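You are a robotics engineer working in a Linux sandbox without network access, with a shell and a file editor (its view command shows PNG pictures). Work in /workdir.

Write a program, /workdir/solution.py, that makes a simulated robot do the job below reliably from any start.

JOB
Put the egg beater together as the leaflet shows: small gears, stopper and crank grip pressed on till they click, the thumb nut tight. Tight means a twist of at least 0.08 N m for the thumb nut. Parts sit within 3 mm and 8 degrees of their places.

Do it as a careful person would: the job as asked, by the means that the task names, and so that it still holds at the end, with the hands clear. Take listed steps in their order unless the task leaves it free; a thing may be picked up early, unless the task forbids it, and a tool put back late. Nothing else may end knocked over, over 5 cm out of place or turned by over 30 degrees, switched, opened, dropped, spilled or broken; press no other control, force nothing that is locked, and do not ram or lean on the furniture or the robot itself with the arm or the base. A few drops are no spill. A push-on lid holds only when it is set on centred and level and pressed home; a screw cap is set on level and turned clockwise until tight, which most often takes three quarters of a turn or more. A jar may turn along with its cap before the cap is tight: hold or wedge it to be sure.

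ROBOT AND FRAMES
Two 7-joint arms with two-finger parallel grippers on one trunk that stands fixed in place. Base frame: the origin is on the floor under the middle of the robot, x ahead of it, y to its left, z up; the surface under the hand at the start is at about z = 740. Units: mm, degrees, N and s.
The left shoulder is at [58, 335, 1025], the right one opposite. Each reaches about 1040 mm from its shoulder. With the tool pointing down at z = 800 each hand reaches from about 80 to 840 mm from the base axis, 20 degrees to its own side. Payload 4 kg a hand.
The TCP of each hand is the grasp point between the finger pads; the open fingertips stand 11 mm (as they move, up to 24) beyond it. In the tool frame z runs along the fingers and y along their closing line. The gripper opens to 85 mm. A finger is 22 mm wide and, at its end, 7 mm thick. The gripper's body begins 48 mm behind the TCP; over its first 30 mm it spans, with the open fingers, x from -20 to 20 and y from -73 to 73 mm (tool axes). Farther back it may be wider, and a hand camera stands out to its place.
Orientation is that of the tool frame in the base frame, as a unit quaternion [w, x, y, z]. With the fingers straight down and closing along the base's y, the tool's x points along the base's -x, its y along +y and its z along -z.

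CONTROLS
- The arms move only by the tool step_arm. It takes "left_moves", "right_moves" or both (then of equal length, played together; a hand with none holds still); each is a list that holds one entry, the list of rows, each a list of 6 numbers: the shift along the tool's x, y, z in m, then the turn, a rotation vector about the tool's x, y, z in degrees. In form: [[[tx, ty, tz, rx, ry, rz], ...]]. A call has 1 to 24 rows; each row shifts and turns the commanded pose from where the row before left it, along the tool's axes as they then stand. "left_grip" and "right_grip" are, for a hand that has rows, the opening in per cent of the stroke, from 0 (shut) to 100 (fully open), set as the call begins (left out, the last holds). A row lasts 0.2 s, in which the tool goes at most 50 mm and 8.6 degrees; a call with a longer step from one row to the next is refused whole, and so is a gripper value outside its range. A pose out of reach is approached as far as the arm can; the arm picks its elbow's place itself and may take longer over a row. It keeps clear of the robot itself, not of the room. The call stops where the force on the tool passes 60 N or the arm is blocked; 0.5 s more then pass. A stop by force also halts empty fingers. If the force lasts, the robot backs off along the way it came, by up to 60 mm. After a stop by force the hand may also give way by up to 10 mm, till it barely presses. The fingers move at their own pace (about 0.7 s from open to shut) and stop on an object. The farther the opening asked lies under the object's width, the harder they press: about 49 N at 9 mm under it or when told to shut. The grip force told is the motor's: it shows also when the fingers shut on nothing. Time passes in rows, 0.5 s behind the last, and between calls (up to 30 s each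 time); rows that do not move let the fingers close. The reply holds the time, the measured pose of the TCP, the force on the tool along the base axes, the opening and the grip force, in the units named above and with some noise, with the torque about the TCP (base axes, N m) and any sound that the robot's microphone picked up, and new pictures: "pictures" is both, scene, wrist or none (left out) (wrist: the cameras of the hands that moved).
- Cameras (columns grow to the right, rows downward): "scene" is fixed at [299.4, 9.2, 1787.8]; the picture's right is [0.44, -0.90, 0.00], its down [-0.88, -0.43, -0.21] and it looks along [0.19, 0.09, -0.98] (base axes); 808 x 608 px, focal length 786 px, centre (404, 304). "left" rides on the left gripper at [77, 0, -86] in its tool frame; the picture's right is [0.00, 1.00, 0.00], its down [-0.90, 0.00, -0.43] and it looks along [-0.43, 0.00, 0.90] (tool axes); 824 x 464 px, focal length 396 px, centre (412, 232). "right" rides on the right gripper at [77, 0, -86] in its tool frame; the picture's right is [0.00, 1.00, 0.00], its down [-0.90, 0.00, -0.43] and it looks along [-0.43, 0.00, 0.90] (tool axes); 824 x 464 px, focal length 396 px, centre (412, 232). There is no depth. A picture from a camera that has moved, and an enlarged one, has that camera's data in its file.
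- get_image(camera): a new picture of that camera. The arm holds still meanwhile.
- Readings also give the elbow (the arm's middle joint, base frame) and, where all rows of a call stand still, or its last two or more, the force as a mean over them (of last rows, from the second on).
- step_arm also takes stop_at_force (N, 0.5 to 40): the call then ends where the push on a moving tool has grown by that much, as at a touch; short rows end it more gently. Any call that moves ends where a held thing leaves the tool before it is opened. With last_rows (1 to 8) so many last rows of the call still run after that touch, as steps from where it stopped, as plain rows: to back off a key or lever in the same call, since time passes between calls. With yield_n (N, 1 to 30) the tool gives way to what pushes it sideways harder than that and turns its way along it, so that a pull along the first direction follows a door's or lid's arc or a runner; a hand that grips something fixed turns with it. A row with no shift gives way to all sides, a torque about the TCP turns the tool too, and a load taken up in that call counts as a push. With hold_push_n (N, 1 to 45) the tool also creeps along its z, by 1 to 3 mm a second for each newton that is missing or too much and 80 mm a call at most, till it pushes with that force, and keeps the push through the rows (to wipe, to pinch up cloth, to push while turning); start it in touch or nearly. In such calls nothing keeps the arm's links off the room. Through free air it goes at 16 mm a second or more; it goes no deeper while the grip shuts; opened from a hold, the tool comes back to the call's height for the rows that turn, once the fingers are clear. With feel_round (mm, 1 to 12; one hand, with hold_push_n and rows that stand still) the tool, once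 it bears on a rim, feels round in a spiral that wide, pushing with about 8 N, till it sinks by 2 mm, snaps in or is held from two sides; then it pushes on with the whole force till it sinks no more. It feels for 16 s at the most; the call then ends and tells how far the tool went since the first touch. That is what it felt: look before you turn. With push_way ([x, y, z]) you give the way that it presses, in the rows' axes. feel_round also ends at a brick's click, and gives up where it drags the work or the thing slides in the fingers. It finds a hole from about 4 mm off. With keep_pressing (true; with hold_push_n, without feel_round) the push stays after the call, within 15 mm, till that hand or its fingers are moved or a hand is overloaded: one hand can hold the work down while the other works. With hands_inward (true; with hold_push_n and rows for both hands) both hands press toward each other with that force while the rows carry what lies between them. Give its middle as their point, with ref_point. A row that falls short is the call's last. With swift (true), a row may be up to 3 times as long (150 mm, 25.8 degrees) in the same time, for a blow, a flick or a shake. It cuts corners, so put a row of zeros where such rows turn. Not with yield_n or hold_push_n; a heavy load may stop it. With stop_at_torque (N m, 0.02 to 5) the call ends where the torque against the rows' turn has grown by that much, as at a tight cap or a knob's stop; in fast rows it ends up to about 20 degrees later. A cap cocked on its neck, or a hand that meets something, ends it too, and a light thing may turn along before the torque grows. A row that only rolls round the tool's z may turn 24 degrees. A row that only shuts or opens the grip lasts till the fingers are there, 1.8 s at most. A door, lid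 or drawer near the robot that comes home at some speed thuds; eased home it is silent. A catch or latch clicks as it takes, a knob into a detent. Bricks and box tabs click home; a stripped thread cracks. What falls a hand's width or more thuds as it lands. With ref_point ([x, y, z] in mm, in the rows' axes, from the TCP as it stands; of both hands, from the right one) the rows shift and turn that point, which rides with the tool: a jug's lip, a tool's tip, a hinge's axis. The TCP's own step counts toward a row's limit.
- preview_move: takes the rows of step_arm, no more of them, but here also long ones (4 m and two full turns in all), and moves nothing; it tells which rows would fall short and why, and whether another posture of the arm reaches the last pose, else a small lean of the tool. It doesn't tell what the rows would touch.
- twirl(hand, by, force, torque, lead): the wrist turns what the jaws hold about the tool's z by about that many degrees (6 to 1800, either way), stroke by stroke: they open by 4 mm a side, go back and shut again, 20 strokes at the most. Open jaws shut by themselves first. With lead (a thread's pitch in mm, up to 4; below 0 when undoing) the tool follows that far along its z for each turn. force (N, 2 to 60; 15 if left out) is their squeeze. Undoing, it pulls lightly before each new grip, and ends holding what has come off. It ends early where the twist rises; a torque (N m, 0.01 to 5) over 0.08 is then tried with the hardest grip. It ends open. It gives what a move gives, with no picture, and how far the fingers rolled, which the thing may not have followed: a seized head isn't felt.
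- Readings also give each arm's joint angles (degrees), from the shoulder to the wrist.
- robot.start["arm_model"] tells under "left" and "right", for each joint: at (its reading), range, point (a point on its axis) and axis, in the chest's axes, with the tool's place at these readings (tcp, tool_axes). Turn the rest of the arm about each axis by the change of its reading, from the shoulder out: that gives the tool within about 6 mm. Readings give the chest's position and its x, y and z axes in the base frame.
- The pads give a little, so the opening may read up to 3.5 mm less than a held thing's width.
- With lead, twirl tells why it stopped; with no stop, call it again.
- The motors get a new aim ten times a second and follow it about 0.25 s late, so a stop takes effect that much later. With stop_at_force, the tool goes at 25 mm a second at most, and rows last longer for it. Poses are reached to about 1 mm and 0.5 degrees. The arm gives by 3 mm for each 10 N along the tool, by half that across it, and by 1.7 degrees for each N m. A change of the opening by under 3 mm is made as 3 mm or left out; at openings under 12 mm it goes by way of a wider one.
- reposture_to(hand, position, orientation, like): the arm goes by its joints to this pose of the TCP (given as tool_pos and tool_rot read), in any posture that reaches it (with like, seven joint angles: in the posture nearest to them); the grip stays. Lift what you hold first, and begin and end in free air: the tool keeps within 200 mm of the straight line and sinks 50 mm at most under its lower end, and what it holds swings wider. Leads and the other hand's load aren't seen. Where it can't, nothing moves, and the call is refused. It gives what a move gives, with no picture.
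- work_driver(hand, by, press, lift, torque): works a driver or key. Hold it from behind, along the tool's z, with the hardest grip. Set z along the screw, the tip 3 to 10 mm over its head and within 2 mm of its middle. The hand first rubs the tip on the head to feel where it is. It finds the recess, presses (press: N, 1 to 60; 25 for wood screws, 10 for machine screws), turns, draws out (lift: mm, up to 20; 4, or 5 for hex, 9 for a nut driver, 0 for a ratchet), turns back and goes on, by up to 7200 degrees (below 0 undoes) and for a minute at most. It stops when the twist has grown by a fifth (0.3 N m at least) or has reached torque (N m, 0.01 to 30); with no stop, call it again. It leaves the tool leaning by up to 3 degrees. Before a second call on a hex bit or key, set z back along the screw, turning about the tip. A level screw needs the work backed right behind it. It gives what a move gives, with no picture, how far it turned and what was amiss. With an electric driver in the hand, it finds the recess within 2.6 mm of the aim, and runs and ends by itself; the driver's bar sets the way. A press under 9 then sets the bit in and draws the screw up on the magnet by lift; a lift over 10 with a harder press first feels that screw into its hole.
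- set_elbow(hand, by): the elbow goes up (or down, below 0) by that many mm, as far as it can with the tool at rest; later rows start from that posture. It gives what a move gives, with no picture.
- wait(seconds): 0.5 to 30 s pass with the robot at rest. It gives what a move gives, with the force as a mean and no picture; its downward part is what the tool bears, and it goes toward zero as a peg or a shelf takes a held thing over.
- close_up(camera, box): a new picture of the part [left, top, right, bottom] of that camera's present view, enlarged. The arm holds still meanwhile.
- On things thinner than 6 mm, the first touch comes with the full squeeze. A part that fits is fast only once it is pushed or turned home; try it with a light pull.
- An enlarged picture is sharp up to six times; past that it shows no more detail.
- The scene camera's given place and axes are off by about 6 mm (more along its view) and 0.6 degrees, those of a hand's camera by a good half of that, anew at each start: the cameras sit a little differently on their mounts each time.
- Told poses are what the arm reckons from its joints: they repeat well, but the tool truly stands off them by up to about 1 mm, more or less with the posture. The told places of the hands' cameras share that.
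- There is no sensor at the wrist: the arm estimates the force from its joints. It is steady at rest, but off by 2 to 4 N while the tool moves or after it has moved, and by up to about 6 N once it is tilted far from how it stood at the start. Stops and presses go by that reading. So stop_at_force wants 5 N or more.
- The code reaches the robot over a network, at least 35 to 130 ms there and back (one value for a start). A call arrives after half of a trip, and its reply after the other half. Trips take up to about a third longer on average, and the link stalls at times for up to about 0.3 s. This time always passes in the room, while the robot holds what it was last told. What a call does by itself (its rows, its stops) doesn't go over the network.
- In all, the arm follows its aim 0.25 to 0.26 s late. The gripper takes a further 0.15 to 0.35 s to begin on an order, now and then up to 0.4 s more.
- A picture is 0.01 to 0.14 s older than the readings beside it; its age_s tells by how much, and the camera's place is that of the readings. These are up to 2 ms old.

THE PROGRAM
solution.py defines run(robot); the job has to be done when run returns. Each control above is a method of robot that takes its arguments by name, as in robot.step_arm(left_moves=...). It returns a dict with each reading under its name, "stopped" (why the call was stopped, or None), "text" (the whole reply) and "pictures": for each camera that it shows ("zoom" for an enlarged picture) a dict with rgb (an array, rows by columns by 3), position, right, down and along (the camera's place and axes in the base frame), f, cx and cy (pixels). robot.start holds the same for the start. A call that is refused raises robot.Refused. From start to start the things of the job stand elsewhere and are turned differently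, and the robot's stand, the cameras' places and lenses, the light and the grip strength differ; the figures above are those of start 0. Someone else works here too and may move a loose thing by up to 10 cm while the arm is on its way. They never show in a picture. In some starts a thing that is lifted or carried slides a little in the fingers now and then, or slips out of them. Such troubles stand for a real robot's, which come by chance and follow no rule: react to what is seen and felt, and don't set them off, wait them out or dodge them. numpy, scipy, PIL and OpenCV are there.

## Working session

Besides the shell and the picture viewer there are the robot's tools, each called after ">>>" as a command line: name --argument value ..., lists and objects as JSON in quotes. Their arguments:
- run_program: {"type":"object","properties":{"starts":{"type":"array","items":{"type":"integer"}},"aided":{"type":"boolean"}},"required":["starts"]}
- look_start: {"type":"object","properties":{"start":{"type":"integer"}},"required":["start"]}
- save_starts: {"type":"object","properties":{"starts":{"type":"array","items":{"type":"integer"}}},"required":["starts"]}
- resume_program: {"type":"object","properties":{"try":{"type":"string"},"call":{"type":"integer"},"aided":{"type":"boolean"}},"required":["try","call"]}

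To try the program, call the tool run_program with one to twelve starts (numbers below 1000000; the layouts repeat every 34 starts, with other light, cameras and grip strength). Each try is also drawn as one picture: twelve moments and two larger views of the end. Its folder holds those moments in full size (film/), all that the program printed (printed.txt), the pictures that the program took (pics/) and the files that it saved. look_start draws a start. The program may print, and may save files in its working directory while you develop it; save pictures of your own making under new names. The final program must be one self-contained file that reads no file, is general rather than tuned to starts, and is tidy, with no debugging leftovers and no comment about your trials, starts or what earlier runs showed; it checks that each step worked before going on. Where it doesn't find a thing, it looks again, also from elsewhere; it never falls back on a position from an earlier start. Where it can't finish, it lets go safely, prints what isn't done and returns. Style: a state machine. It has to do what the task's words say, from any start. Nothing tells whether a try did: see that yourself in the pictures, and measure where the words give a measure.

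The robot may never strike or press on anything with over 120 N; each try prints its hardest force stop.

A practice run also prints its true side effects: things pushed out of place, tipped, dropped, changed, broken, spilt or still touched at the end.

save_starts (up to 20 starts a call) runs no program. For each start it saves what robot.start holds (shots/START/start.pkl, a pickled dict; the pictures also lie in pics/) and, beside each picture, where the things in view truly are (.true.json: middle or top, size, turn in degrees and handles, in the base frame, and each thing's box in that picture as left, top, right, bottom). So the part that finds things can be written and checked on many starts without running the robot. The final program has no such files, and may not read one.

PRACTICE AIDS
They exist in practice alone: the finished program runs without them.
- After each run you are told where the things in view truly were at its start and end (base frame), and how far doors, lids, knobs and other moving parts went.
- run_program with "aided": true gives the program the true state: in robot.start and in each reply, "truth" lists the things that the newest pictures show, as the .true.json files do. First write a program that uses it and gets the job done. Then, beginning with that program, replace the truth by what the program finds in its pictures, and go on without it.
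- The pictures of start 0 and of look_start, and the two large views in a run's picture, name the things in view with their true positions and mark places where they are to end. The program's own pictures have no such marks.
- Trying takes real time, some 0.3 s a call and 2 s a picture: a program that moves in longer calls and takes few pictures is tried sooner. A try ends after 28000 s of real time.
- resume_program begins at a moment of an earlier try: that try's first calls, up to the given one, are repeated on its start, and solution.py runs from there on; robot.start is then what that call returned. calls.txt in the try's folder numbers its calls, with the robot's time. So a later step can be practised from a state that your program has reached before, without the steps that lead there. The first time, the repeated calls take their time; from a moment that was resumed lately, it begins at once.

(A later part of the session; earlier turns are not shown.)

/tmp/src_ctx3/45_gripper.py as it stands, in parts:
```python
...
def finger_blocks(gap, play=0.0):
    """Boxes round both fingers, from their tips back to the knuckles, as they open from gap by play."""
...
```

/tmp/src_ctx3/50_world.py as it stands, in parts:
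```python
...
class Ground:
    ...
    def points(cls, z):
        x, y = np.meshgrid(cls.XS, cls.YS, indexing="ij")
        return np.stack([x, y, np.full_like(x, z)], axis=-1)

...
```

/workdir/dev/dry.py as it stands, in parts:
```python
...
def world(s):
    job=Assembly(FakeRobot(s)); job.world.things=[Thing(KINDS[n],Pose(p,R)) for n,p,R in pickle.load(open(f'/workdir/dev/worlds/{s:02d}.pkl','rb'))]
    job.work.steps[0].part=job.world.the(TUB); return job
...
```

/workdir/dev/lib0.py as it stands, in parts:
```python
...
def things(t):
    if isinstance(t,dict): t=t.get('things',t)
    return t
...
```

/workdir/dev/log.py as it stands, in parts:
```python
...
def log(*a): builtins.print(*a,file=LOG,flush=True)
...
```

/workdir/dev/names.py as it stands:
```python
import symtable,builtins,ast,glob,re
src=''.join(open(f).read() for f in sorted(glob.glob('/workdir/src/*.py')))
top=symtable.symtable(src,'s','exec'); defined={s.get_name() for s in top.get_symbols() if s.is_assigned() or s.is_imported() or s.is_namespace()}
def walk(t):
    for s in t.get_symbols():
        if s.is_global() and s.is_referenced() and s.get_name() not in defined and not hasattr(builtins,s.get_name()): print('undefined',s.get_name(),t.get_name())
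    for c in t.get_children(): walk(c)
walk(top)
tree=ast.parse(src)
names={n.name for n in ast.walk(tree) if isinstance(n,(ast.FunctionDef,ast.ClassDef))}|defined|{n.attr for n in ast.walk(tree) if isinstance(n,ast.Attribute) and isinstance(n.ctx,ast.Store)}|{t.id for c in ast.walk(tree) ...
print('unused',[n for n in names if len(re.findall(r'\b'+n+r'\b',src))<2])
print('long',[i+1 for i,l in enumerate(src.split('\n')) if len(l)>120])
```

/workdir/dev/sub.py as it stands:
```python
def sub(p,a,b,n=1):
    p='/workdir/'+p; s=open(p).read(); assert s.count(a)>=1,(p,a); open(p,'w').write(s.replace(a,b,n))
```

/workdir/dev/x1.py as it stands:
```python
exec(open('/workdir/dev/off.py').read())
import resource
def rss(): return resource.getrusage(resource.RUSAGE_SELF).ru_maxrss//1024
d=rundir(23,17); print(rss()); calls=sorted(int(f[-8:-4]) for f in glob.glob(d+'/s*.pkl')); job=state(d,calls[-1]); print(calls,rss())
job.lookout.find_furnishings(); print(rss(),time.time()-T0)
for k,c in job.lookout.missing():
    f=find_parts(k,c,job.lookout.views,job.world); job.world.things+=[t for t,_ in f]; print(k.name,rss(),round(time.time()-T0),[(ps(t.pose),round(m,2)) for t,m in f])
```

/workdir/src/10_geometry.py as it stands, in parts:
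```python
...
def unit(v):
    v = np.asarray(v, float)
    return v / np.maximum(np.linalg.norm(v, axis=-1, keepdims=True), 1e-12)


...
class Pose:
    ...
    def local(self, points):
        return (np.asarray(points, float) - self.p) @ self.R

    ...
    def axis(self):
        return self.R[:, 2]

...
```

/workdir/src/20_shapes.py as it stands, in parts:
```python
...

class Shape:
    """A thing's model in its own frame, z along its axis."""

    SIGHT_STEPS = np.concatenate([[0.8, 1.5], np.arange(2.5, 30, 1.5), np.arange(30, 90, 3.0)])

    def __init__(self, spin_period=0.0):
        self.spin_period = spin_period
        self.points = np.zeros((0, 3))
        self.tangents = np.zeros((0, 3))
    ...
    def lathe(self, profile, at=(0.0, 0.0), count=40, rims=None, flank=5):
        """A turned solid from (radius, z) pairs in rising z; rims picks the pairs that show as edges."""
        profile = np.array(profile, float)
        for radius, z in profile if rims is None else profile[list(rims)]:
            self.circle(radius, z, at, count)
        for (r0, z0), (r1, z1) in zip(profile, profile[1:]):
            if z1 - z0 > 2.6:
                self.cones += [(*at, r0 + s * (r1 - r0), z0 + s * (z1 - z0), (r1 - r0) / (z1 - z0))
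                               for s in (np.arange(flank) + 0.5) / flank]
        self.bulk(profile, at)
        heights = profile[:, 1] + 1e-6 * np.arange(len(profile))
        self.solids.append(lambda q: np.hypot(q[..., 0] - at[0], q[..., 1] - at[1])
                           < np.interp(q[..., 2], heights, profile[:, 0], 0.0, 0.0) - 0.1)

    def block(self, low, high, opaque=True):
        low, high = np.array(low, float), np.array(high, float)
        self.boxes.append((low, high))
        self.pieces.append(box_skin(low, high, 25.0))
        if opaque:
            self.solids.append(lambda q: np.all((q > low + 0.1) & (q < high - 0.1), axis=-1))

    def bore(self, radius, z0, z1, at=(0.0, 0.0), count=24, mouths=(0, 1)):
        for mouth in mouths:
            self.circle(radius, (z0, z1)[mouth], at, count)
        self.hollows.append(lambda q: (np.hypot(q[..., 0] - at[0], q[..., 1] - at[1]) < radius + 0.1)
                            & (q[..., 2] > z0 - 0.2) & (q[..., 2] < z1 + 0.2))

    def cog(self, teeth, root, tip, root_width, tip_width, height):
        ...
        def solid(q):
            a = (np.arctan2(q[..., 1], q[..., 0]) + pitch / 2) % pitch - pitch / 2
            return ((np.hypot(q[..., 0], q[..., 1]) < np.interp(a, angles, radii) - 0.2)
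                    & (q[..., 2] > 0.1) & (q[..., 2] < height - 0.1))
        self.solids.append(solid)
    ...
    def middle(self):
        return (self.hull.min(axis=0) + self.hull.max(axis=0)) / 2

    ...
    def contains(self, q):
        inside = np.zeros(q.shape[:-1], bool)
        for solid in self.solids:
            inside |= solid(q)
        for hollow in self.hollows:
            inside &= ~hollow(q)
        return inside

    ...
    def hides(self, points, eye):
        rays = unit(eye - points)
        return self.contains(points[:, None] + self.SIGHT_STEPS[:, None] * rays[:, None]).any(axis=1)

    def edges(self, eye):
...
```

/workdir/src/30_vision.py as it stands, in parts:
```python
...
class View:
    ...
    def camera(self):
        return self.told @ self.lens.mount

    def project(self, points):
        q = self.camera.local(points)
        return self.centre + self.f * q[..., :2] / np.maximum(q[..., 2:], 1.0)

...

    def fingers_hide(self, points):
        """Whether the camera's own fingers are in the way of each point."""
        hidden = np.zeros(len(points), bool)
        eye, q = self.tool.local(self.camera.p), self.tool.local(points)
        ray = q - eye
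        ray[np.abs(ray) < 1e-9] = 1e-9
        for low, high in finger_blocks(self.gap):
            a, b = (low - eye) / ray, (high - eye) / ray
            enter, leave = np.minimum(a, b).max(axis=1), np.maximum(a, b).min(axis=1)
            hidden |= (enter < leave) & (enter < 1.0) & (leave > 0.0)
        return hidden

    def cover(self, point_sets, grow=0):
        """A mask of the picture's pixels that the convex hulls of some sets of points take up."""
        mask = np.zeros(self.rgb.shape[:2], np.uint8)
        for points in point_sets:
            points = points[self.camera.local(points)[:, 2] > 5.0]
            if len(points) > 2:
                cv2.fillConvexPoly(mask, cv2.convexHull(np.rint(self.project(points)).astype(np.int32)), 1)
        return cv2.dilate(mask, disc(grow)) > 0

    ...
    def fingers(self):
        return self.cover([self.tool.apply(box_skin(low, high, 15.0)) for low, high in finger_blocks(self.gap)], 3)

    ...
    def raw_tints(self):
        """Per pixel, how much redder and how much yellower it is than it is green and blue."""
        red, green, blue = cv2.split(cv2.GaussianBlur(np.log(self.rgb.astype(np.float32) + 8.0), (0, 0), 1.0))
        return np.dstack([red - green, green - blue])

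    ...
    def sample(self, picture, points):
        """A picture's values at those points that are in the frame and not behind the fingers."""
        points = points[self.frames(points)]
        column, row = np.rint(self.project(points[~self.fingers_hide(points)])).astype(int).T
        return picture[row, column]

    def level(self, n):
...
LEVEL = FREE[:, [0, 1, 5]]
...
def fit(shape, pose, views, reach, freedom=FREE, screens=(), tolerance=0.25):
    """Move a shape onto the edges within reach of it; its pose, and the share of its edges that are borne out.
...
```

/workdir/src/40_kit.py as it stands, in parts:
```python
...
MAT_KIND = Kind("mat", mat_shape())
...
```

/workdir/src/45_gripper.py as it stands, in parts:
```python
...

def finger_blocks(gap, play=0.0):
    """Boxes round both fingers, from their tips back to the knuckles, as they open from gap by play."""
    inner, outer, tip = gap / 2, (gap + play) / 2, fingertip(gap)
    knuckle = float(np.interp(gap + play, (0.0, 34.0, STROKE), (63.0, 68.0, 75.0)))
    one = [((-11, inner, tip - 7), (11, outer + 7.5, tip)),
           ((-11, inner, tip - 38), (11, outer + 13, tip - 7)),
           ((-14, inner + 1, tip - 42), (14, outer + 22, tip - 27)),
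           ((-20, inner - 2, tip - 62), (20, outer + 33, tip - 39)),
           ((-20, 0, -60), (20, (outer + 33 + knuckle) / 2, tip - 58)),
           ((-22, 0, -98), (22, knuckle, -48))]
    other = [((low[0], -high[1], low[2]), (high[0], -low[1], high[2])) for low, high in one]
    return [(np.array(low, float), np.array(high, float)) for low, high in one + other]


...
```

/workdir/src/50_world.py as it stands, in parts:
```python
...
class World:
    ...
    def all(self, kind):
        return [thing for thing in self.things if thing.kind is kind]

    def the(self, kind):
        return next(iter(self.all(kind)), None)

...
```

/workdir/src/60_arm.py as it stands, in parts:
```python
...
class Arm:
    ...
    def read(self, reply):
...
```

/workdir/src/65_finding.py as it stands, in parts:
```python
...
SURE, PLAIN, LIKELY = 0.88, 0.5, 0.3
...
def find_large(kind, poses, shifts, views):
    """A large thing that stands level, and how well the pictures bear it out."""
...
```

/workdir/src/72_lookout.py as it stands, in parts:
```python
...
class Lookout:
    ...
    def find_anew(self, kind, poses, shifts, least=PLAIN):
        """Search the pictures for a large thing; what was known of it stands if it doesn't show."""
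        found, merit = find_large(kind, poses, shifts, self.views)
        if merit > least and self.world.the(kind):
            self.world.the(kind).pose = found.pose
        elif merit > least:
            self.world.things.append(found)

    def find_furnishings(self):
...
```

```bash
cd /workdir && python3 - <<'X'
import sys; sys.path.insert(0,'dev')
from sub import sub
s=open('src/30_vision.py').read()
a=s.index('    def fingers_hide(self'); b=s.index('    def cover(self')
s=s[:a]+'''    def fingers_hide(self, points):
        """Whether the camera's own fingers are in the way of each point."""
        column, row = np.clip(np.rint(self.project(points)), 0, self.size - 1).astype(int).T
        hidden = self.fingers[row, column]
        if hidden.any():
            eye = self.tool.local(self.camera.p)
            rays = self.tool.local(points[hidden]) - eye + 1e-9
            a, b = np.transpose(finger_blocks(self.gap) - eye, (1, 2, 0))[..., None] / rays.T[:, None]
            enter, leave = np.minimum(a, b).max(axis=0), np.maximum(a, b).min(axis=0)
            hidden[hidden] = ((enter < leave) & (enter < 1.0) & (leave > 0.0)).any(axis=0)
        return hidden

'''+s[b:]
s=s.replace("return np.dstack([red - green, green - blue])","return np.dstack([red - green, green - blue]).astype(np.float16)")
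s=s.replace("        return picture[row, column]\n","        return picture[row, column].astype(float)\n")
open('src/30_vision.py','w').write(s)
sub('src/45_gripper.py',"def finger_blocks(gap, play=0.0):","@functools.lru_cache(maxsize=64)\ndef finger_blocks(gap, play=0.0):")
sub('src/45_gripper.py',"    return [(np.array(low, float), np.array(high, float)) for low, high in one + other]","    return np.array(one + other, float)")
sub('src/20_shapes.py',"""            self.solids.append(lambda q: np.all((q > low + 0.1) & (q < high - 0.1), axis=-1))""",
"""            middle, half = (low + high) / 2, (high - low) / 2 - 0.1
            self.solids.append(lambda q: functools.reduce(
                np.logical_and, (np.abs(q[..., k] - middle[k]) < half[k] for k in range(3))))""")
sub('src/20_shapes.py',"class Shape:",'''def off_axis(q, at=(0.0, 0.0)):
    """How far points are from an upright axis."""
    return np.sqrt((q[..., 0] - at[0]) ** 2 + (q[..., 1] - at[1]) ** 2)


class Shape:''')
sub('src/20_shapes.py','''lambda q: np.hypot(q[..., 0] - at[0], q[..., 1] - at[1])
                           < np.interp''','''lambda q: off_axis(q, at) < np.interp''')
sub('src/20_shapes.py','''lambda q: (np.hypot(q[..., 0] - at[0], q[..., 1] - at[1]) < radius + 0.1)
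                            & (q''','''lambda q: (off_axis(q, at) < radius + 0.1) & (q''')
sub('src/20_shapes.py','''((np.hypot(q[..., 0], q[..., 1]) < np.interp(a, angles, radii) - 0.2)
                    & (q[..., 2] > 0.1) & (q[..., 2] < height - 0.1))''','''(off_axis(q) < np.interp(a, angles, radii) - 0.2) & (q[..., 2] > 0.1) & (q[..., 2] < height - 0.1)''')
sub('src/20_shapes.py','''        rays = unit(eye - points)
        return self.contains(points[:, None] + self.SIGHT_STEPS[:, None] * rays[:, None]).any(axis=1)
''','''        """Whether the solid is in the way from each point to an eye."""
        rays = unit(eye - points)
        hidden = np.linalg.norm(np.cross(self.middle - points, rays), axis=1) < self.radius
        trails = points[hidden].T[:, None] + self.SIGHT_STEPS[:, None] * rays[hidden].T[:, None]
        hidden[hidden] = self.contains(np.moveaxis(trails, 0, -1)).any(axis=0)
        return hidden
''')
sub('src/72_lookout.py','''        found, merit = find_large(kind, poses, shifts, self.views)
        if merit > least and self.world.the(kind):
            self.world.the(kind).pose = found.pose
        elif merit > least:
            self.world.things.append(found)
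''','''        known = self.world.the(kind)
        if known is not None:
            pose, merit = fit(kind.shape, known.pose, self.views, 10.0, LEVEL, tolerance=2.5)
            if merit > SURE and kind is not MAT_KIND:
                known.pose = pose
                return
        found, merit = find_large(kind, poses, shifts, self.views)
        if merit > least and known is not None:
            known.pose = found.pose
        elif merit > least:
            self.world.things.append(found)
''')
X
python3 dev/names.py;  python3 -m cProfile -o /tmp/p dev/x1.py; python3 -c "
import pstats;pstats.Stats('/tmp/p').sort_stats('tottime').print_stats(8)" | cut -c1-150 | grep -v '^$' | sed 's/\/nix[^ ]*site-packages//'; grep find_large runs/023_start{4,17,0,5}/log.txt | cut -c1-70 | awk '{print $3,$4,$5}' | tr '\n' ';'
```

```text
unused ['__matmul__']
long [214]
100
[0, 32, 80] 117
193 5.2358667850494385
crank wheel 204 9 [('[367.41 277.31 747.45] t0.0@0 y-76.1', 0.89)]
whisk 281 20 [('[684.11 -19.77 762.52] t88.0@-40 y47.5', 0.86), ('[ 632.76 -233.71  776.8 ] t69.6@162 y48.2', 0.75)]
small gear 281 23 [('[335.62  42.9  747.18] t0.0@0 y-0.6', 0.88), ('[ 508.84 -283.42  746.4 ] t6.0@-78 y6.5', 0.74)]
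stopper 281 26 [('[ 423.5  -258.07  746.52] t7.5@114 y14.9', 0.84)]
crank grip 283 31 [('[643.9   95.7  756.23] t85.1@-92 y-1.6', 0.82)]
thumb nut 288 33 [('[ 386.18 -131.21  745.14] t0.0@0 y-0.8', 0.92)]
collar 288 35 [('[425.38 344.54 747.19] t7.7@36 y-0.1', 0.93)]
Thu Dec 31 07:04:47 2026    /tmp/p
         14444593 function calls (14427202 primitive calls) in 35.783 seconds
   Ordered by: internal time
   List reduced from 2825 to 8 due to restriction <8>
   ncalls  tottime  percall  cumtime  percall filename:lineno(function)
     6950    8.143    0.001   11.655    0.002 src/30_vision.py:128(edge_support)
   309232    3.698    0.000    3.698    0.000 {method 'reduce' of 'numpy.ufunc' objects}
    12128    2.317    0.000    6.060    0.000 src/30_vision.py:149(search)
    66812    1.315    0.000    1.315    0.000 src/20_shapes.py:29(off_axis)
    46922    1.218    0.000    1.218    0.000 {built-in method numpy._core._multiarray_umath.interp}
    26980    1.070    0.000    7.334    0.000 src/20_shapes.py:180(hides)
    20998    0.832    0.000    0.832    0.000 {method 'take' of 'numpy.ndarray' objects}
    12128    0.766    0.000    0.766    0.000 {remap}
mat 0.64 [568.67;mat 0.59 [567.31;leaflet 0.86 [777.99;whisk stand 0.62;deck 0.90 [596.25;tub 0.62 [611.65;mat 0.88 [568.5;leaflet 0.83 [777.88;whisk stand 0.91;deck 0.94 [595.26;tub 0.85 [609.34;mat 0.80 [498.62;mat 0.90 [498.4;leaflet 0.84 [756.65;whisk stand 0.83;deck 0.88 [555.55;tub 0.77 [464.43;mat 0.99 [496.19;leaflet 0.89 [754.63;whisk stand 0.90;deck 0.97 [552.68;tub 0.87 [461.92;mat 0.87 [498.46;mat 0.72 [497.33;leaflet 0.76 [756.34;whisk stand 0.65;deck 0.82 [593.83;tub 0.60 [527.44;mat 0.85 [499.78;leaflet 0.79 [758.13;whisk stand 0.92;deck 0.88 [594.56;tub 0.82 [530.39;mat 0.84 [492.51;mat 0.77 [492.45;leaflet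 0.94 [743.19;whisk stand 0.85;deck 0.95 [589.16;tub 0.84 [453.77;mat 0.87 [492.51;leaflet 0.94 [742.93;whisk stand 0.94;deck 0.94 [588.29;tub 0.86 [454.41;
```

>>> run_program --starts '[0,4,5,10,11,16,17,23,26,31]' --aided true

```text
start 0: the program ran to its end; ended at 1272 s after 791 calls; force stops 0; side effects: none; picture: runs/024_start0/film.png
truly, at the start (base frame, mm): beater tub middle [529.0, -38.0, 788.0], turned -92.0 degrees; gear deck middle [594.0, 241.0, 774.0], turned -143.0 degrees; whisk head middle [624.0, 5.0, 767.0], turned -88.0 degrees; whisk head middle [449.0, -182.0, 767.0], turned 39.0 degrees; crank wheel middle [379.0, 58.0, 764.0], turned 28.0 degrees; steel collar middle [420.0, -25.0, 751.0], turned 99.0 degrees; small gear middle [658.0, -154.0, 754.0], turned -179.0 degrees; small gear middle [343.0, -57.0, 754.0], turned 85.0 degrees; thumb nut middle [361.0, 266.0, 756.0], turned 154.0 degrees; crank grip middle [323.0, 171.0, 754.0], turned 139.0 degrees; filler stopper middle [338.0, -221.0, 757.0], turned -103.0 degrees; egg beater board middle [499.0, -37.0, 744.0], turned -92.0 degrees; whisk stand middle [592.0, -275.0, 782.0], turned -92.0 degrees
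truly, at the end (base frame, mm): beater tub middle [539.0, -35.0, 788.0], turned -99.0 degrees; gear deck middle [539.0, -35.0, 848.0], turned 80.0 degrees; whisk head middle [546.0, 9.0, 810.0], turned 76.0 degrees; whisk head middle [532.0, -79.0, 810.0], turned -162.0 degrees; crank wheel middle [542.0, -17.0, 854.0], turned 81.0 degrees; steel collar middle [539.0, -35.0, 860.0], turned 173.0 degrees; small gear middle [532.0, -79.0, 843.0], turned -84.0 degrees; small gear middle [546.0, 9.0, 843.0], turned 155.0 degrees; thumb nut middle [539.0, -35.0, 873.0], turned -108.0 degrees; crank grip middle [549.0, 22.0, 874.0], turned 67.0 degrees; filler stopper middle [590.0, 26.0, 837.0], turned 79.0 degrees; red napkin middle [556.0, -572.0, 756.0], its own corners [[517.0, -600.0, 741.0], [461.0, -535.0, 741.0], [537.0, -476.0, 750.0], [666.0, -662.0, 741.0]], 27% lying open; egg carrier middle [575.0, 575.0, 770.0], turned -90.0 degrees; egg bread half middle [380.0, -765.0, 748.0], turned -86.0 degrees; egg bread half middle [468.0, -765.0, 748.0], turned -93.0 degrees; whisk stand middle [592.0, -275.0, 782.0], turned -92.0 degrees
The egg beater is put together.

start 4: the program ran to its end; ended at 1437 s after 836 calls; force stops 0; side effects: none; picture: runs/024_start4/film.png
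truly, at the start (base frame, mm): beater tub middle [609.0, -35.0, 788.0], turned -57.0 degrees; gear deck middle [594.0, 334.0, 774.0], turned -86.0 degrees; whisk head middle [475.0, -305.0, 767.0], turned -77.0 degrees; whisk head middle [856.0, -353.0, 776.0], turned 128.0 degrees; crank wheel middle [420.0, 296.0, 764.0], turned 11.0 degrees; steel collar middle [732.0, 45.0, 751.0], turned -95.0 degrees; small gear middle [436.0, -27.0, 754.0], turned 75.0 degrees; small gear middle [454.0, -89.0, 754.0], turned 102.0 degrees; thumb nut middle [478.0, 79.0, 756.0], turned -16.0 degrees; crank grip middle [433.0, -159.0, 758.0], turned 115.0 degrees; filler stopper middle [752.0, -43.0, 752.0], turned 89.0 degrees; whisk stand middle [663.0, -253.0, 782.0], turned -91.0 degrees; egg beater board middle [568.0, -16.0, 744.0], turned -91.0 degrees; red napkin middle [606.0, -522.0, 756.0], its own corners [[567.0, -550.0, 741.0], [511.0, -484.0, 741.0], [587.0, -426.0, 750.0], [716.0, -612.0, 741.0]], 27% lying open
truly, at the end (base frame, mm): beater tub middle [610.0, -35.0, 788.0], turned -57.0 degrees; gear deck middle [611.0, -36.0, 848.0], turned 123.0 degrees; whisk head middle [587.0, 1.0, 810.0], turned 62.0 degrees; whisk head middle [635.0, -73.0, 810.0], turned 175.0 degrees; crank wheel middle [420.0, 296.0, 764.0], turned 11.0 degrees; steel collar middle [732.0, 45.0, 751.0], turned -95.0 degrees; small gear middle [587.0, 1.0, 843.0], turned -162.0 degrees; small gear middle [635.0, -73.0, 843.0], turned -132.0 degrees; thumb nut middle [479.0, 79.0, 756.0], turned -16.0 degrees; crank grip middle [433.0, -159.0, 758.0], turned 115.0 degrees; filler stopper middle [752.0, -43.0, 752.0], turned 89.0 degrees; egg bread half middle [430.0, -715.0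, 748.0], turned -86.0 degrees; red napkin middle [606.0, -522.0, 756.0], its own corners [[567.0, -550.0, 741.0], [511.0, -484.0, 741.0], [587.0, -426.0, 750.0], [716.0, -612.0, 741.0]], 27% lying open; egg bread half middle [518.0, -715.0, 748.0], turned -93.0 degrees; egg carrier middle [625.0, 625.0, 770.0], turned -90.0 degrees; egg bread half middle [606.0, -715.0, 748.0], turned -88.0 degrees
Not done: stopper pressed in; crank wheel on the post; collar on the post; thumb nut tight; crank grip pressed on. The last trouble: the stopper cannot be taken as it lies.

start 5: the program ran to its end; ended at 1560 s after 959 calls; force stops 0; side effects: none; picture: runs/024_start5/film.png
truly, at the start (base frame, mm): beater tub middle [454.0, 125.0, 788.0], turned -178.0 degrees; gear deck middle [589.0, 399.0, 774.0], turned -121.0 degrees; whisk head middle [610.0, -249.0, 786.0], turned -113.0 degrees; whisk head middle [508.0, -176.0, 767.0], turned -75.0 degrees; crank wheel middle [309.0, 202.0, 761.0], turned -98.0 degrees; steel collar middle [494.0, 263.0, 751.0], turned -122.0 degrees; small gear middle [573.0, -22.0, 754.0], turned 141.0 degrees; small gear middle [621.0, 141.0, 754.0], turned -106.0 degrees; thumb nut middle [450.0, -68.0, 756.0], turned -87.0 degrees; crank grip middle [635.0, -8.0, 758.0], turned 107.0 degrees; filler stopper middle [676.0, -70.0, 752.0], turned 89.0 degrees; whisk stand middle [590.0, -136.0, 782.0], turned -91.0 degrees; egg beater board middle [493.0, 100.0, 744.0], turned -91.0 degrees
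truly, at the end (base frame, mm): beater tub middle [458.0, 123.0, 788.0], turned -179.0 degrees; gear deck middle [458.0, 123.0, 848.0], turned 0.0 degrees; whisk head middle [414.0, 122.0, 810.0], turned 152.0 degrees; whisk head middle [502.0, 123.0, 810.0], turned 8.0 degrees; crank wheel middle [475.0, 122.0, 854.0], turned 0.0 degrees; steel collar middle [457.0, 122.0, 860.0], turned -14.0 degrees; small gear middle [414.0, 122.0, 843.0], turned 45.0 degrees; small gear middle [502.0, 123.0, 843.0], turned -105.0 degrees; thumb nut middle [458.0, 123.0, 873.0], turned -90.0 degrees; crank grip middle [515.0, 123.0, 874.0], turned -76.0 degrees; filler stopper middle [527.0, 83.0, 837.0], turned -101.0 degrees; egg bread half middle [380.0, -665.0, 748.0], turned -86.0 degrees; red napkin middle [556.0, -472.0, 756.0], its own corners [[517.0, -500.0, 741.0], [461.0, -435.0, 741.0], [537.0, -376.0, 750.0], [666.0, -562.0, 741.0]], 27% lying open; egg bread half middle [468.0, -665.0, 748.0], turned -93.0 degrees; egg bread half middle [556.0, -665.0, 748.0], turned -88.0 degrees; egg carrier middle [575.0, 675.0, 770.0], turned -90.0 degrees
The egg beater is put together.

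start 10: the program ran to its end; ended at 1441 s after 907 calls; force stops 0; side effects: none; picture: runs/024_start10/film.png
truly, at the start (base frame, mm): beater tub middle [425.0, -56.0, 788.0], turned -74.0 degrees; gear deck middle [562.0, 289.0, 774.0], turned -171.0 degrees; whisk head middle [516.0, -235.0, 785.0], turned -143.0 degrees; whisk head middle [564.0, 142.0, 767.0], turned -131.0 degrees; crank wheel middle [472.0, 124.0, 764.0], turned -9.0 degrees; steel collar middle [332.0, 259.0, 751.0], turned 46.0 degrees; small gear middle [625.0, 40.0, 754.0], turned -111.0 degrees; small gear middle [621.0, -192.0, 754.0], turned -13.0 degrees; thumb nut middle [400.0, 285.0, 756.0], turned 55.0 degrees; crank grip middle [275.0, 163.0, 754.0], turned -151.0 degrees; filler stopper middle [291.0, -16.0, 757.0], turned 58.0 degrees; whisk stand middle [554.0, -123.0, 782.0], turned -91.0 degrees; egg beater board middle [459.0, 113.0, 744.0], turned -91.0 degrees; egg beater leaflet middle [804.0, 167.0, 873.0], turned -82.0 degrees; red napkin middle [506.0, -422.0, 756.0], its own corners [[467.0, -450.0, 741.0], [411.0, -385.0, 741.0], [487.0, -326.0, 750.0], [616.0, -512.0, 741.0]], 27% lying open
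truly, at the end (base frame, mm): beater tub middle [426.0, -56.0, 788.0], turned -74.0 degrees; gear deck middle [427.0, -55.0, 848.0], turned 106.0 degrees; whisk head middle [439.0, -97.0, 810.0], turned -104.0 degrees; whisk head middle [415.0, -12.0, 810.0], turned -36.0 degrees; crank wheel middle [472.0, 124.0, 764.0], turned -9.0 degrees; steel collar middle [332.0, 259.0, 751.0], turned 46.0 degrees; small gear middle [415.0, -12.0, 843.0], turned 0.0 degrees; small gear middle [439.0, -97.0, 843.0], turned -59.0 degrees; thumb nut middle [400.0, 285.0, 756.0], turned 55.0 degrees; crank grip middle [275.0, 162.0, 754.0], turned -147.0 degrees; filler stopper middle [447.0, 22.0, 837.0], turned -127.0 degrees; egg bread half middle [418.0, -615.0, 748.0], turned -93.0 degrees; egg bread half middle [330.0, -615.0, 748.0], turned -86.0 degrees; red napkin middle [506.0, -422.0, 756.0], its own corners [[467.0, -450.0, 741.0], [411.0, -385.0, 741.0], [487.0, -326.0, 750.0], [616.0, -512.0, 741.0]], 27% lying open; egg bread half middle [506.0, -615.0, 748.0], turned -88.0 degrees; egg bread half middle [594.0, -615.0, 748.0], turned -92.0 degrees
Not done: stopper pressed in; crank wheel on the post; collar on the post; thumb nut tight; crank grip pressed on. The last trouble: no loose stopper is to be seen.

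start 11: the program ran to its end; ended at 1450 s after 937 calls; force stops 0; side effects: none; picture: runs/024_start11/film.png
truly, at the start (base frame, mm): beater tub middle [746.0, -98.0, 788.0], turned -89.0 degrees; gear deck middle [699.0, 89.0, 774.0], turned 94.0 degrees; whisk head middle [505.0, -246.0, 767.0], turned 114.0 degrees; whisk head middle [578.0, -87.0, 767.0], turned -122.0 degrees; crank wheel middle [526.0, 204.0, 764.0], turned -31.0 degrees; steel collar middle [641.0, -145.0, 751.0], turned 79.0 degrees; small gear middle [744.0, -453.0, 754.0], turned -25.0 degrees; small gear middle [785.0, -338.0, 752.0], turned -169.0 degrees; thumb nut middle [564.0, -344.0, 756.0], turned 21.0 degrees; crank grip middle [551.0, -288.0, 758.0], turned -81.0 degrees; filler stopper middle [416.0, 34.0, 749.0], turned -21.0 degrees; whisk stand middle [709.0, -324.0, 782.0], turned -89.0 degrees; red napkin middle [656.0, -622.0, 756.0], its own corners [[617.0, -650.0, 741.0], [561.0, -584.0, 741.0], [637.0, -526.0, 750.0], [766.0, -711.0, 741.0]], 27% lying open; egg beater board middle [605.0, -91.0, 744.0], turned -89.0 degrees
truly, at the end (base frame, mm): beater tub middle [748.0, -98.0, 788.0], turned -88.0 degrees; gear deck middle [749.0, -97.0, 848.0], turned 92.0 degrees; whisk head middle [762.0, -103.0, 790.0], turned 101.0 degrees; whisk head middle [735.0, -56.0, 821.0], turned 153.0 degrees; crank wheel middle [755.0, -80.0, 854.0], turned 71.0 degrees; steel collar middle [641.0, -145.0, 751.0], turned 79.0 degrees; small gear middle [734.0, -46.0, 853.0], turned 175.0 degrees; thumb nut middle [564.0, -344.0, 756.0], turned 21.0 degrees; crank grip middle [552.0, -288.0, 758.0], turned -81.0 degrees; filler stopper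 middle [787.0, -27.0, 837.0], turned 173.0 degrees; red napkin middle [656.0, -622.0, 756.0], its own corners [[617.0, -650.0, 741.0], [561.0, -584.0, 741.0], [637.0, -526.0, 750.0], [766.0, -711.0, 741.0]], 27% lying open; egg carrier middle [675.0, 525.0, 770.0], turned -90.0 degrees; egg bread half middle [480.0, -815.0, 748.0], turned -86.0 degrees
Not done: crank wheel on the post; collar on the post; thumb nut tight; crank grip pressed on. The last trouble: no loose crank wheel is to be seen.

start 16: the program ran to its end; ended at 1395 s after 894 calls; force stops 0; side effects: none; picture: runs/024_start16/film.png
truly, at the start (base frame, mm): beater tub middle [645.0, -129.0, 788.0], turned -89.0 degrees; gear deck middle [729.0, 165.0, 774.0], turned -91.0 degrees; whisk head middle [742.0, -194.0, 767.0], turned -127.0 degrees; whisk head middle [829.0, -327.0, 776.0], turned 72.0 degrees; crank wheel middle [468.0, 97.0, 764.0], turned 33.0 degrees; steel collar middle [605.0, 120.0, 751.0], turned -105.0 degrees; small gear middle [605.0, 21.0, 754.0], turned -163.0 degrees; small gear middle [635.0, -451.0, 754.0], turned -124.0 degrees; thumb nut middle [558.0, -400.0, 756.0], turned 52.0 degrees; crank grip middle [540.0, -63.0, 758.0], turned -33.0 degrees; filler stopper middle [522.0, -225.0, 757.0], turned -49.0 degrees; whisk stand middle [719.0, -363.0, 782.0], turned -89.0 degrees; egg beater board middle [615.0, -130.0, 744.0], turned -89.0 degrees
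truly, at the end (base frame, mm): beater tub middle [647.0, -130.0, 788.0], turned -90.0 degrees; gear deck middle [647.0, -130.0, 848.0], turned -91.0 degrees; whisk head middle [648.0, -175.0, 810.0], turned 130.0 degrees; whisk head middle [647.0, -87.0, 810.0], turned -144.0 degrees; crank wheel middle [648.0, -148.0, 854.0], turned -89.0 degrees; steel collar middle [648.0, -130.0, 860.0], turned -145.0 degrees; small gear middle [648.0, -175.0, 843.0], turned 74.0 degrees; small gear middle [647.0, -87.0, 843.0], turned 167.0 degrees; thumb nut middle [647.0, -130.0, 873.0], turned -39.0 degrees; crank grip middle [649.0, -188.0, 874.0], turned 134.0 degrees; filler stopper middle [607.0, -199.0, 837.0], turned -34.0 degrees; red napkin middle [656.0, -672.0, 756.0], its own corners [[617.0, -700.0, 741.0], [561.0, -635.0, 741.0], [637.0, -576.0, 750.0], [766.0, -762.0, 741.0]], 27% lying open
The egg beater is put together.

start 17: the program ran to its end; ended at 1171 s after 747 calls; force stops 0; side effects: none; picture: runs/024_start17/film.png
truly, at the start (base frame, mm): beater tub middle [461.0, -40.0, 788.0], turned -2.0 degrees; gear deck middle [552.0, 264.0, 774.0], turned -71.0 degrees; whisk head middle [651.0, -241.0, 768.0], turned -84.0 degrees; whisk head middle [664.0, -5.0, 763.0], turned 52.0 degrees; crank wheel middle [371.0, 260.0, 764.0], turned -76.0 degrees; steel collar middle [425.0, 345.0, 751.0], turned -98.0 degrees; small gear middle [335.0, 44.0, 754.0], turned 120.0 degrees; small gear middle [509.0, -282.0, 754.0], turned 36.0 degrees; thumb nut middle [386.0, -130.0, 756.0], turned 25.0 degrees; crank grip middle [642.0, 78.0, 758.0], turned 19.0 degrees; filler stopper middle [423.0, -255.0, 757.0], turned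 -88.0 degrees; whisk stand middle [593.0, -227.0, 782.0], turned -91.0 degrees; red napkin middle [556.0, -472.0, 756.0], its own corners [[517.0, -500.0, 741.0], [461.0, -435.0, 741.0], [537.0, -376.0, 750.0], [666.0, -562.0, 741.0]], 27% lying open; egg beater board middle [495.0, 9.0, 744.0], turned -91.0 degrees
truly, at the end (base frame, mm): beater tub middle [466.0, -44.0, 788.0], turned -5.0 degrees; gear deck middle [466.0, -44.0, 848.0], turned -5.0 degrees; whisk head middle [422.0, -41.0, 810.0], turned 52.0 degrees; whisk head middle [508.0, -48.0, 810.0], turned -174.0 degrees; crank wheel middle [484.0, -46.0, 854.0], turned -4.0 degrees; steel collar middle [465.0, -45.0, 860.0], turned -31.0 degrees; small gear middle [508.0, -48.0, 843.0], turned 130.0 degrees; small gear middle [422.0, -41.0, 843.0], turned 40.0 degrees; thumb nut middle [466.0, -44.0, 873.0], turned -75.0 degrees; crank grip middle [523.0, -49.0, 874.0], turned 165.0 degrees; filler stopper middle [531.0, -91.0, 837.0], turned 0.0 degrees; egg bread half middle [380.0, -665.0, 748.0], turned -86.0 degrees; red napkin middle [556.0, -472.0, 756.0], its own corners [[517.0, -500.0, 741.0], [461.0, -435.0, 741.0], [537.0, -376.0, 750.0], [666.0, -562.0, 741.0]], 27% lying open; egg bread half middle [468.0, -665.0, 748.0], turned -93.0 degrees; egg bread half middle [556.0, -665.0, 748.0], turned -88.0 degrees; egg carrier middle [575.0, 675.0, 770.0], turned -90.0 degrees
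The egg beater is put together.

start 23: the program ran to its end; ended at 2173 s after 1363 calls; force stops 0; side effects: none; picture: runs/024_start23/film.png
truly, at the start (base frame, mm): beater tub middle [483.0, 48.0, 788.0], turned 87.0 degrees; gear deck middle [603.0, 266.0, 774.0], turned 25.0 degrees; whisk head middle [379.0, -191.0, 767.0], turned -31.0 degrees; whisk head middle [688.0, -263.0, 763.0], turned -114.0 degrees; crank wheel middle [361.0, 200.0, 764.0], turned -74.0 degrees; steel collar middle [631.0, 126.0, 751.0], turned -54.0 degrees; small gear middle [402.0, -246.0, 754.0], turned 1.0 degrees; small gear middle [327.0, -155.0, 751.0], turned -100.0 degrees; thumb nut middle [465.0, -212.0, 756.0], turned 93.0 degrees; crank grip middle [575.0, 138.0, 758.0], turned 92.0 degrees; filler stopper middle [316.0, 19.0, 749.0], turned 164.0 degrees; whisk stand middle [605.0, -175.0, 782.0], turned -90.0 degrees; egg beater board middle [505.0, 60.0, 744.0], turned -90.0 degrees; red napkin middle [556.0, -472.0, 756.0], its own corners [[517.0, -500.0, 741.0], [461.0, -435.0, 741.0], [537.0, -376.0, 750.0], [666.0, -562.0, 741.0]], 27% lying open; egg beater leaflet middle [833.0, -48.0, 873.0], turned -90.0 degrees
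truly, at the end (base frame, mm): beater tub middle [489.0, 45.0, 788.0], turned 86.0 degrees; gear deck middle [489.0, 45.0, 848.0], turned 85.0 degrees; whisk head middle [491.0, 88.0, 810.0], turned 38.0 degrees; whisk head middle [485.0, 0.0, 810.0], turned 140.0 degrees; crank wheel middle [491.0, 62.0, 854.0], turned 85.0 degrees; small gear middle [485.0, 0.0, 843.0], turned -109.0 degrees; small gear middle [491.0, 88.0, 843.0], turned 11.0 degrees; thumb nut middle [489.0, 45.0, 873.0], turned 176.0 degrees; crank grip middle [494.0, 102.0, 874.0], turned -108.0 degrees; filler stopper middle [534.0, 110.0, 837.0], turned -2.0 degrees; egg bread half middle [380.0, -665.0, 748.0], turned -86.0 degrees; red napkin middle [556.0, -472.0, 756.0], its own corners [[517.0, -500.0, 741.0], [461.0, -435.0, 741.0], [537.0, -376.0, 750.0], [666.0, -562.0, 741.0]], 27% lying open; egg bread half middle [468.0, -665.0, 748.0], turned -93.0 degrees; egg bread half middle [556.0, -665.0, 748.0], turned -88.0 degrees; egg carrier middle [575.0, 675.0, 770.0], turned -90.0 degrees; egg bread half middle [644.0, -665.0, 748.0], turned -92.0 degrees
Not done: crank grip pressed on. The last trouble: no loose crank grip is to be seen.

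start 26: the program ran to its end; ended at 1622 s after 1009 calls; force stops 0; side effects: none; picture: runs/024_start26/film.png
truly, at the start (base frame, mm): beater tub middle [589.0, -135.0, 788.0], turned -87.0 degrees; gear deck middle [641.0, 139.0, 774.0], turned 21.0 degrees; whisk head middle [666.0, -261.0, 767.0], turned 103.0 degrees; whisk head middle [484.0, -322.0, 767.0], turned 53.0 degrees; crank wheel middle [408.0, 115.0, 764.0], turned -146.0 degrees; steel collar middle [548.0, -21.0, 751.0], turned -107.0 degrees; small gear middle [646.0, -17.0, 754.0], turned 176.0 degrees; small gear middle [712.0, -168.0, 754.0], turned 9.0 degrees; thumb nut middle [469.0, -80.0, 756.0], turned -70.0 degrees; crank grip middle [666.0, -170.0, 758.0], turned 139.0 degrees; filler stopper middle [378.0, -327.0, 749.0], turned 162.0 degrees; whisk stand middle [671.0, -366.0, 782.0], turned -87.0 degrees; egg beater board middle [559.0, -137.0, 744.0], turned -87.0 degrees
truly, at the end (base frame, mm): beater tub middle [593.0, -133.0, 788.0], turned -88.0 degrees; gear deck middle [593.0, -134.0, 848.0], turned -88.0 degrees; whisk head middle [595.0, -177.0, 810.0], turned 131.0 degrees; whisk head middle [591.0, -91.0, 810.0], turned 79.0 degrees; crank wheel middle [594.0, -152.0, 854.0], turned -87.0 degrees; steel collar middle [593.0, -134.0, 860.0], turned 3.0 degrees; small gear middle [591.0, -91.0, 843.0], turned -134.0 degrees; small gear middle [595.0, -177.0, 843.0], turned 107.0 degrees; thumb nut middle [593.0, -134.0, 873.0], turned -162.0 degrees; crank grip middle [596.0, -192.0, 874.0], turned -84.0 degrees; filler stopper middle [555.0, -204.0, 837.0], turned 158.0 degrees; red napkin middle [606.0, -622.0, 756.0], its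 own corners [[567.0, -650.0, 741.0], [511.0, -584.0, 741.0], [587.0, -526.0, 750.0], [716.0, -712.0, 741.0]], 27% lying open; egg carrier middle [625.0, 525.0, 770.0], turned -90.0 degrees; egg bread half middle [430.0, -815.0, 748.0], turned -86.0 degrees; whisk stand middle [672.0, -366.0, 782.0], turned -87.0 degrees; egg carrier middle [625.0, 715.0, 770.0], turned -90.0 degrees
The egg beater is put together.

start 31: the program ran to its end; ended at 2257 s after 1425 calls; force stops 0; side effects: none; picture: runs/024_start31/film.png
truly, at the start (base frame, mm): beater tub middle [429.0, 54.0, 788.0], turned -91.0 degrees; gear deck middle [508.0, 281.0, 774.0], turned 99.0 degrees; whisk head middle [526.0, -78.0, 786.0], turned -3.0 degrees; whisk head middle [560.0, -200.0, 765.0], turned -139.0 degrees; crank wheel middle [332.0, 218.0, 764.0], turned 166.0 degrees; steel collar middle [245.0, 51.0, 751.0], turned 161.0 degrees; small gear middle [520.0, 18.0, 754.0], turned -152.0 degrees; small gear middle [261.0, -7.0, 754.0], turned 64.0 degrees; thumb nut middle [366.0, -220.0, 756.0], turned 65.0 degrees; crank grip middle [598.0, -28.0, 750.0], turned -38.0 degrees; filler stopper middle [315.0, -39.0, 757.0], turned 179.0 degrees; whisk stand middle [495.0, -182.0, 782.0], turned -91.0 degrees; egg beater board middle [399.0, 55.0, 744.0], turned -91.0 degrees; red napkin middle [456.0, -472.0, 756.0], its own corners [[417.0, -500.0, 741.0], [361.0, -435.0, 741.0], [437.0, -376.0, 750.0], [566.0, -562.0, 741.0]], 27% lying open; egg beater leaflet middle [744.0, 101.0, 873.0], turned -97.0 degrees
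truly, at the end (base frame, mm): beater tub middle [436.0, 59.0, 788.0], turned -96.0 degrees; gear deck middle [436.0, 58.0, 848.0], turned 83.0 degrees; whisk head middle [441.0, 103.0, 810.0], turned 75.0 degrees; whisk head middle [431.0, 15.0, 810.0], turned 174.0 degrees; crank wheel middle [439.0, 76.0, 854.0], turned 83.0 degrees; steel collar middle [436.0, 58.0, 860.0], turned 50.0 degrees; small gear middle [441.0, 103.0, 843.0], turned 127.0 degrees; small gear middle [431.0, 15.0, 843.0], turned -21.0 degrees; thumb nut middle [436.0, 58.0, 873.0], turned 148.0 degrees; crank grip middle [444.0, 116.0, 874.0], turned -177.0 degrees; filler stopper middle [484.0, 122.0, 837.0], turned 6.0 degrees; red napkin middle [456.0, -472.0, 756.0], its own corners [[417.0, -500.0, 741.0], [361.0, -435.0, 741.0], [437.0, -376.0, 750.0], [566.0, -562.0, 741.0]], 27% lying open; egg bread half middle [368.0, -665.0, 748.0], turned -93.0 degrees; egg bread half middle [456.0, -665.0, 748.0], turned -88.0 degrees; egg bread half middle [280.0, -665.0, 748.0], turned -86.0 degrees; egg carrier middle [475.0, 675.0, 770.0], turned -90.0 degrees
Not done: crank grip pressed on. The last trouble: no loose crank grip is to be seen.
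```

```bash
cd /workdir; sort -k2 -n /tmp/mem.txt | tail -1; awk 'NR%20==1' /tmp/mem.txt | tr '\n' ';'; echo; pkill -f 'seq 1 400'; cat > tr.sh <<'X'
#!/bin/bash
# tr.sh RUN [starts]: troubles and odd judgements
r=$(printf %03d $1); shift
for d in $(if [ $# -gt 0 ]; then for s in "$@"; do echo /workdir/runs/${r}_start$s; done; else ls -d /workdir/runs/${r}_*; fi); do echo "# ${d##*start} $(tail -1 $d/log.txt | cut -c1-9) $(tail -1 $d/printed.txt | cut -c1-60)"
grep "TROUBLE\|Error\|REFUSED" $d/log.txt | sed -E 's/== recover //; s/ t[0-9]+ / /; s/TROUBLE/:/; s/; the commanded pose is now the measured one//; s/ (pressed (on|in)|on the (post|tub)|in its hole)//; s/was stopped in row/stop/' | cut -c1-150 | head -${N:-4}; done
X
chmod +x tr.sh; ./tr.sh 24
```

```text
bash: line 272: setsid: command not found
bash: line 272: setsid: command not found;
# 0 real 1849 The egg beater is put together.
# 10 real 1767 Not done: stopper pressed in; crank wheel on the post; colla
@335 stopper : the left arm fell short at pick:2117 travel:1193 go:1132
@433 stopper : the stopper is not to be seen in its place at check:2255
@536 stopper : no loose stopper is to be seen at next_step:2078
@621 stopper : no loose stopper is to be seen at next_step:2078
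# 11 real 1785 Not done: crank wheel on the post; collar on the post; thumb
   #265 reposture_to REFUSED it found no way there; nothing moved
   #336 reposture_to REFUSED it found no way there; nothing moved
   #337 reposture_to REFUSED it found no way there; nothing moved
@441 crank wheel : the fingers missed the crank wheel at pick:2132
# 16 real 2088 The egg beater is put together.
# 17 real 1772 The egg beater is put together.
# 23 real 2772 Not done: crank grip pressed on. The last trouble: no loose 
@828 crank grip : the crank grip is not to be seen in its place at check:2255
@932 crank grip : the crank grip is not where it was at locate:2084
@1029 crank grip : no loose crank grip is to be seen at next_step:2078
@1127 crank grip : no loose crank grip is to be seen at next_step:2078
# 26 real 2270 The egg beater is put together.
@302 second small gear : the small gear is not where it was at pick:2121
@505 collar : the collar is not where it was at pick:2121
@535 collar : no camera can be brought to the crank grip at take_stock:2065 take_stock:1583 inspect:1603 views_round:1598
@818 crank grip : no camera can be brought to the crank grip at locate:2083 inspect:1603 views_round:1598
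# 31 real 2807 Not done: crank grip pressed on. The last trouble: no loose 
@197 first small gear : the small gear is not where it was at pick:2121
@306 second small gear : the small gear is not where it was at pick:2121
@847 crank grip : the crank grip is not to be seen in its place at check:2255
@941 crank grip : no loose crank grip is to be seen at next_step:2078
# 4 real 1989 Not done: stopper pressed in; crank wheel on the post; colla
   #58 reposture_to REFUSED it found no way there; nothing moved
@199 second whisk : the whisk is not where it was at pick:2121
@447 stopper : the stopper cannot be taken as it lies at choose_grasp:2096
@497 stopper : the stopper cannot be taken as it lies at choose_grasp:2096
# 5 real 2145 The egg beater is put together.
```

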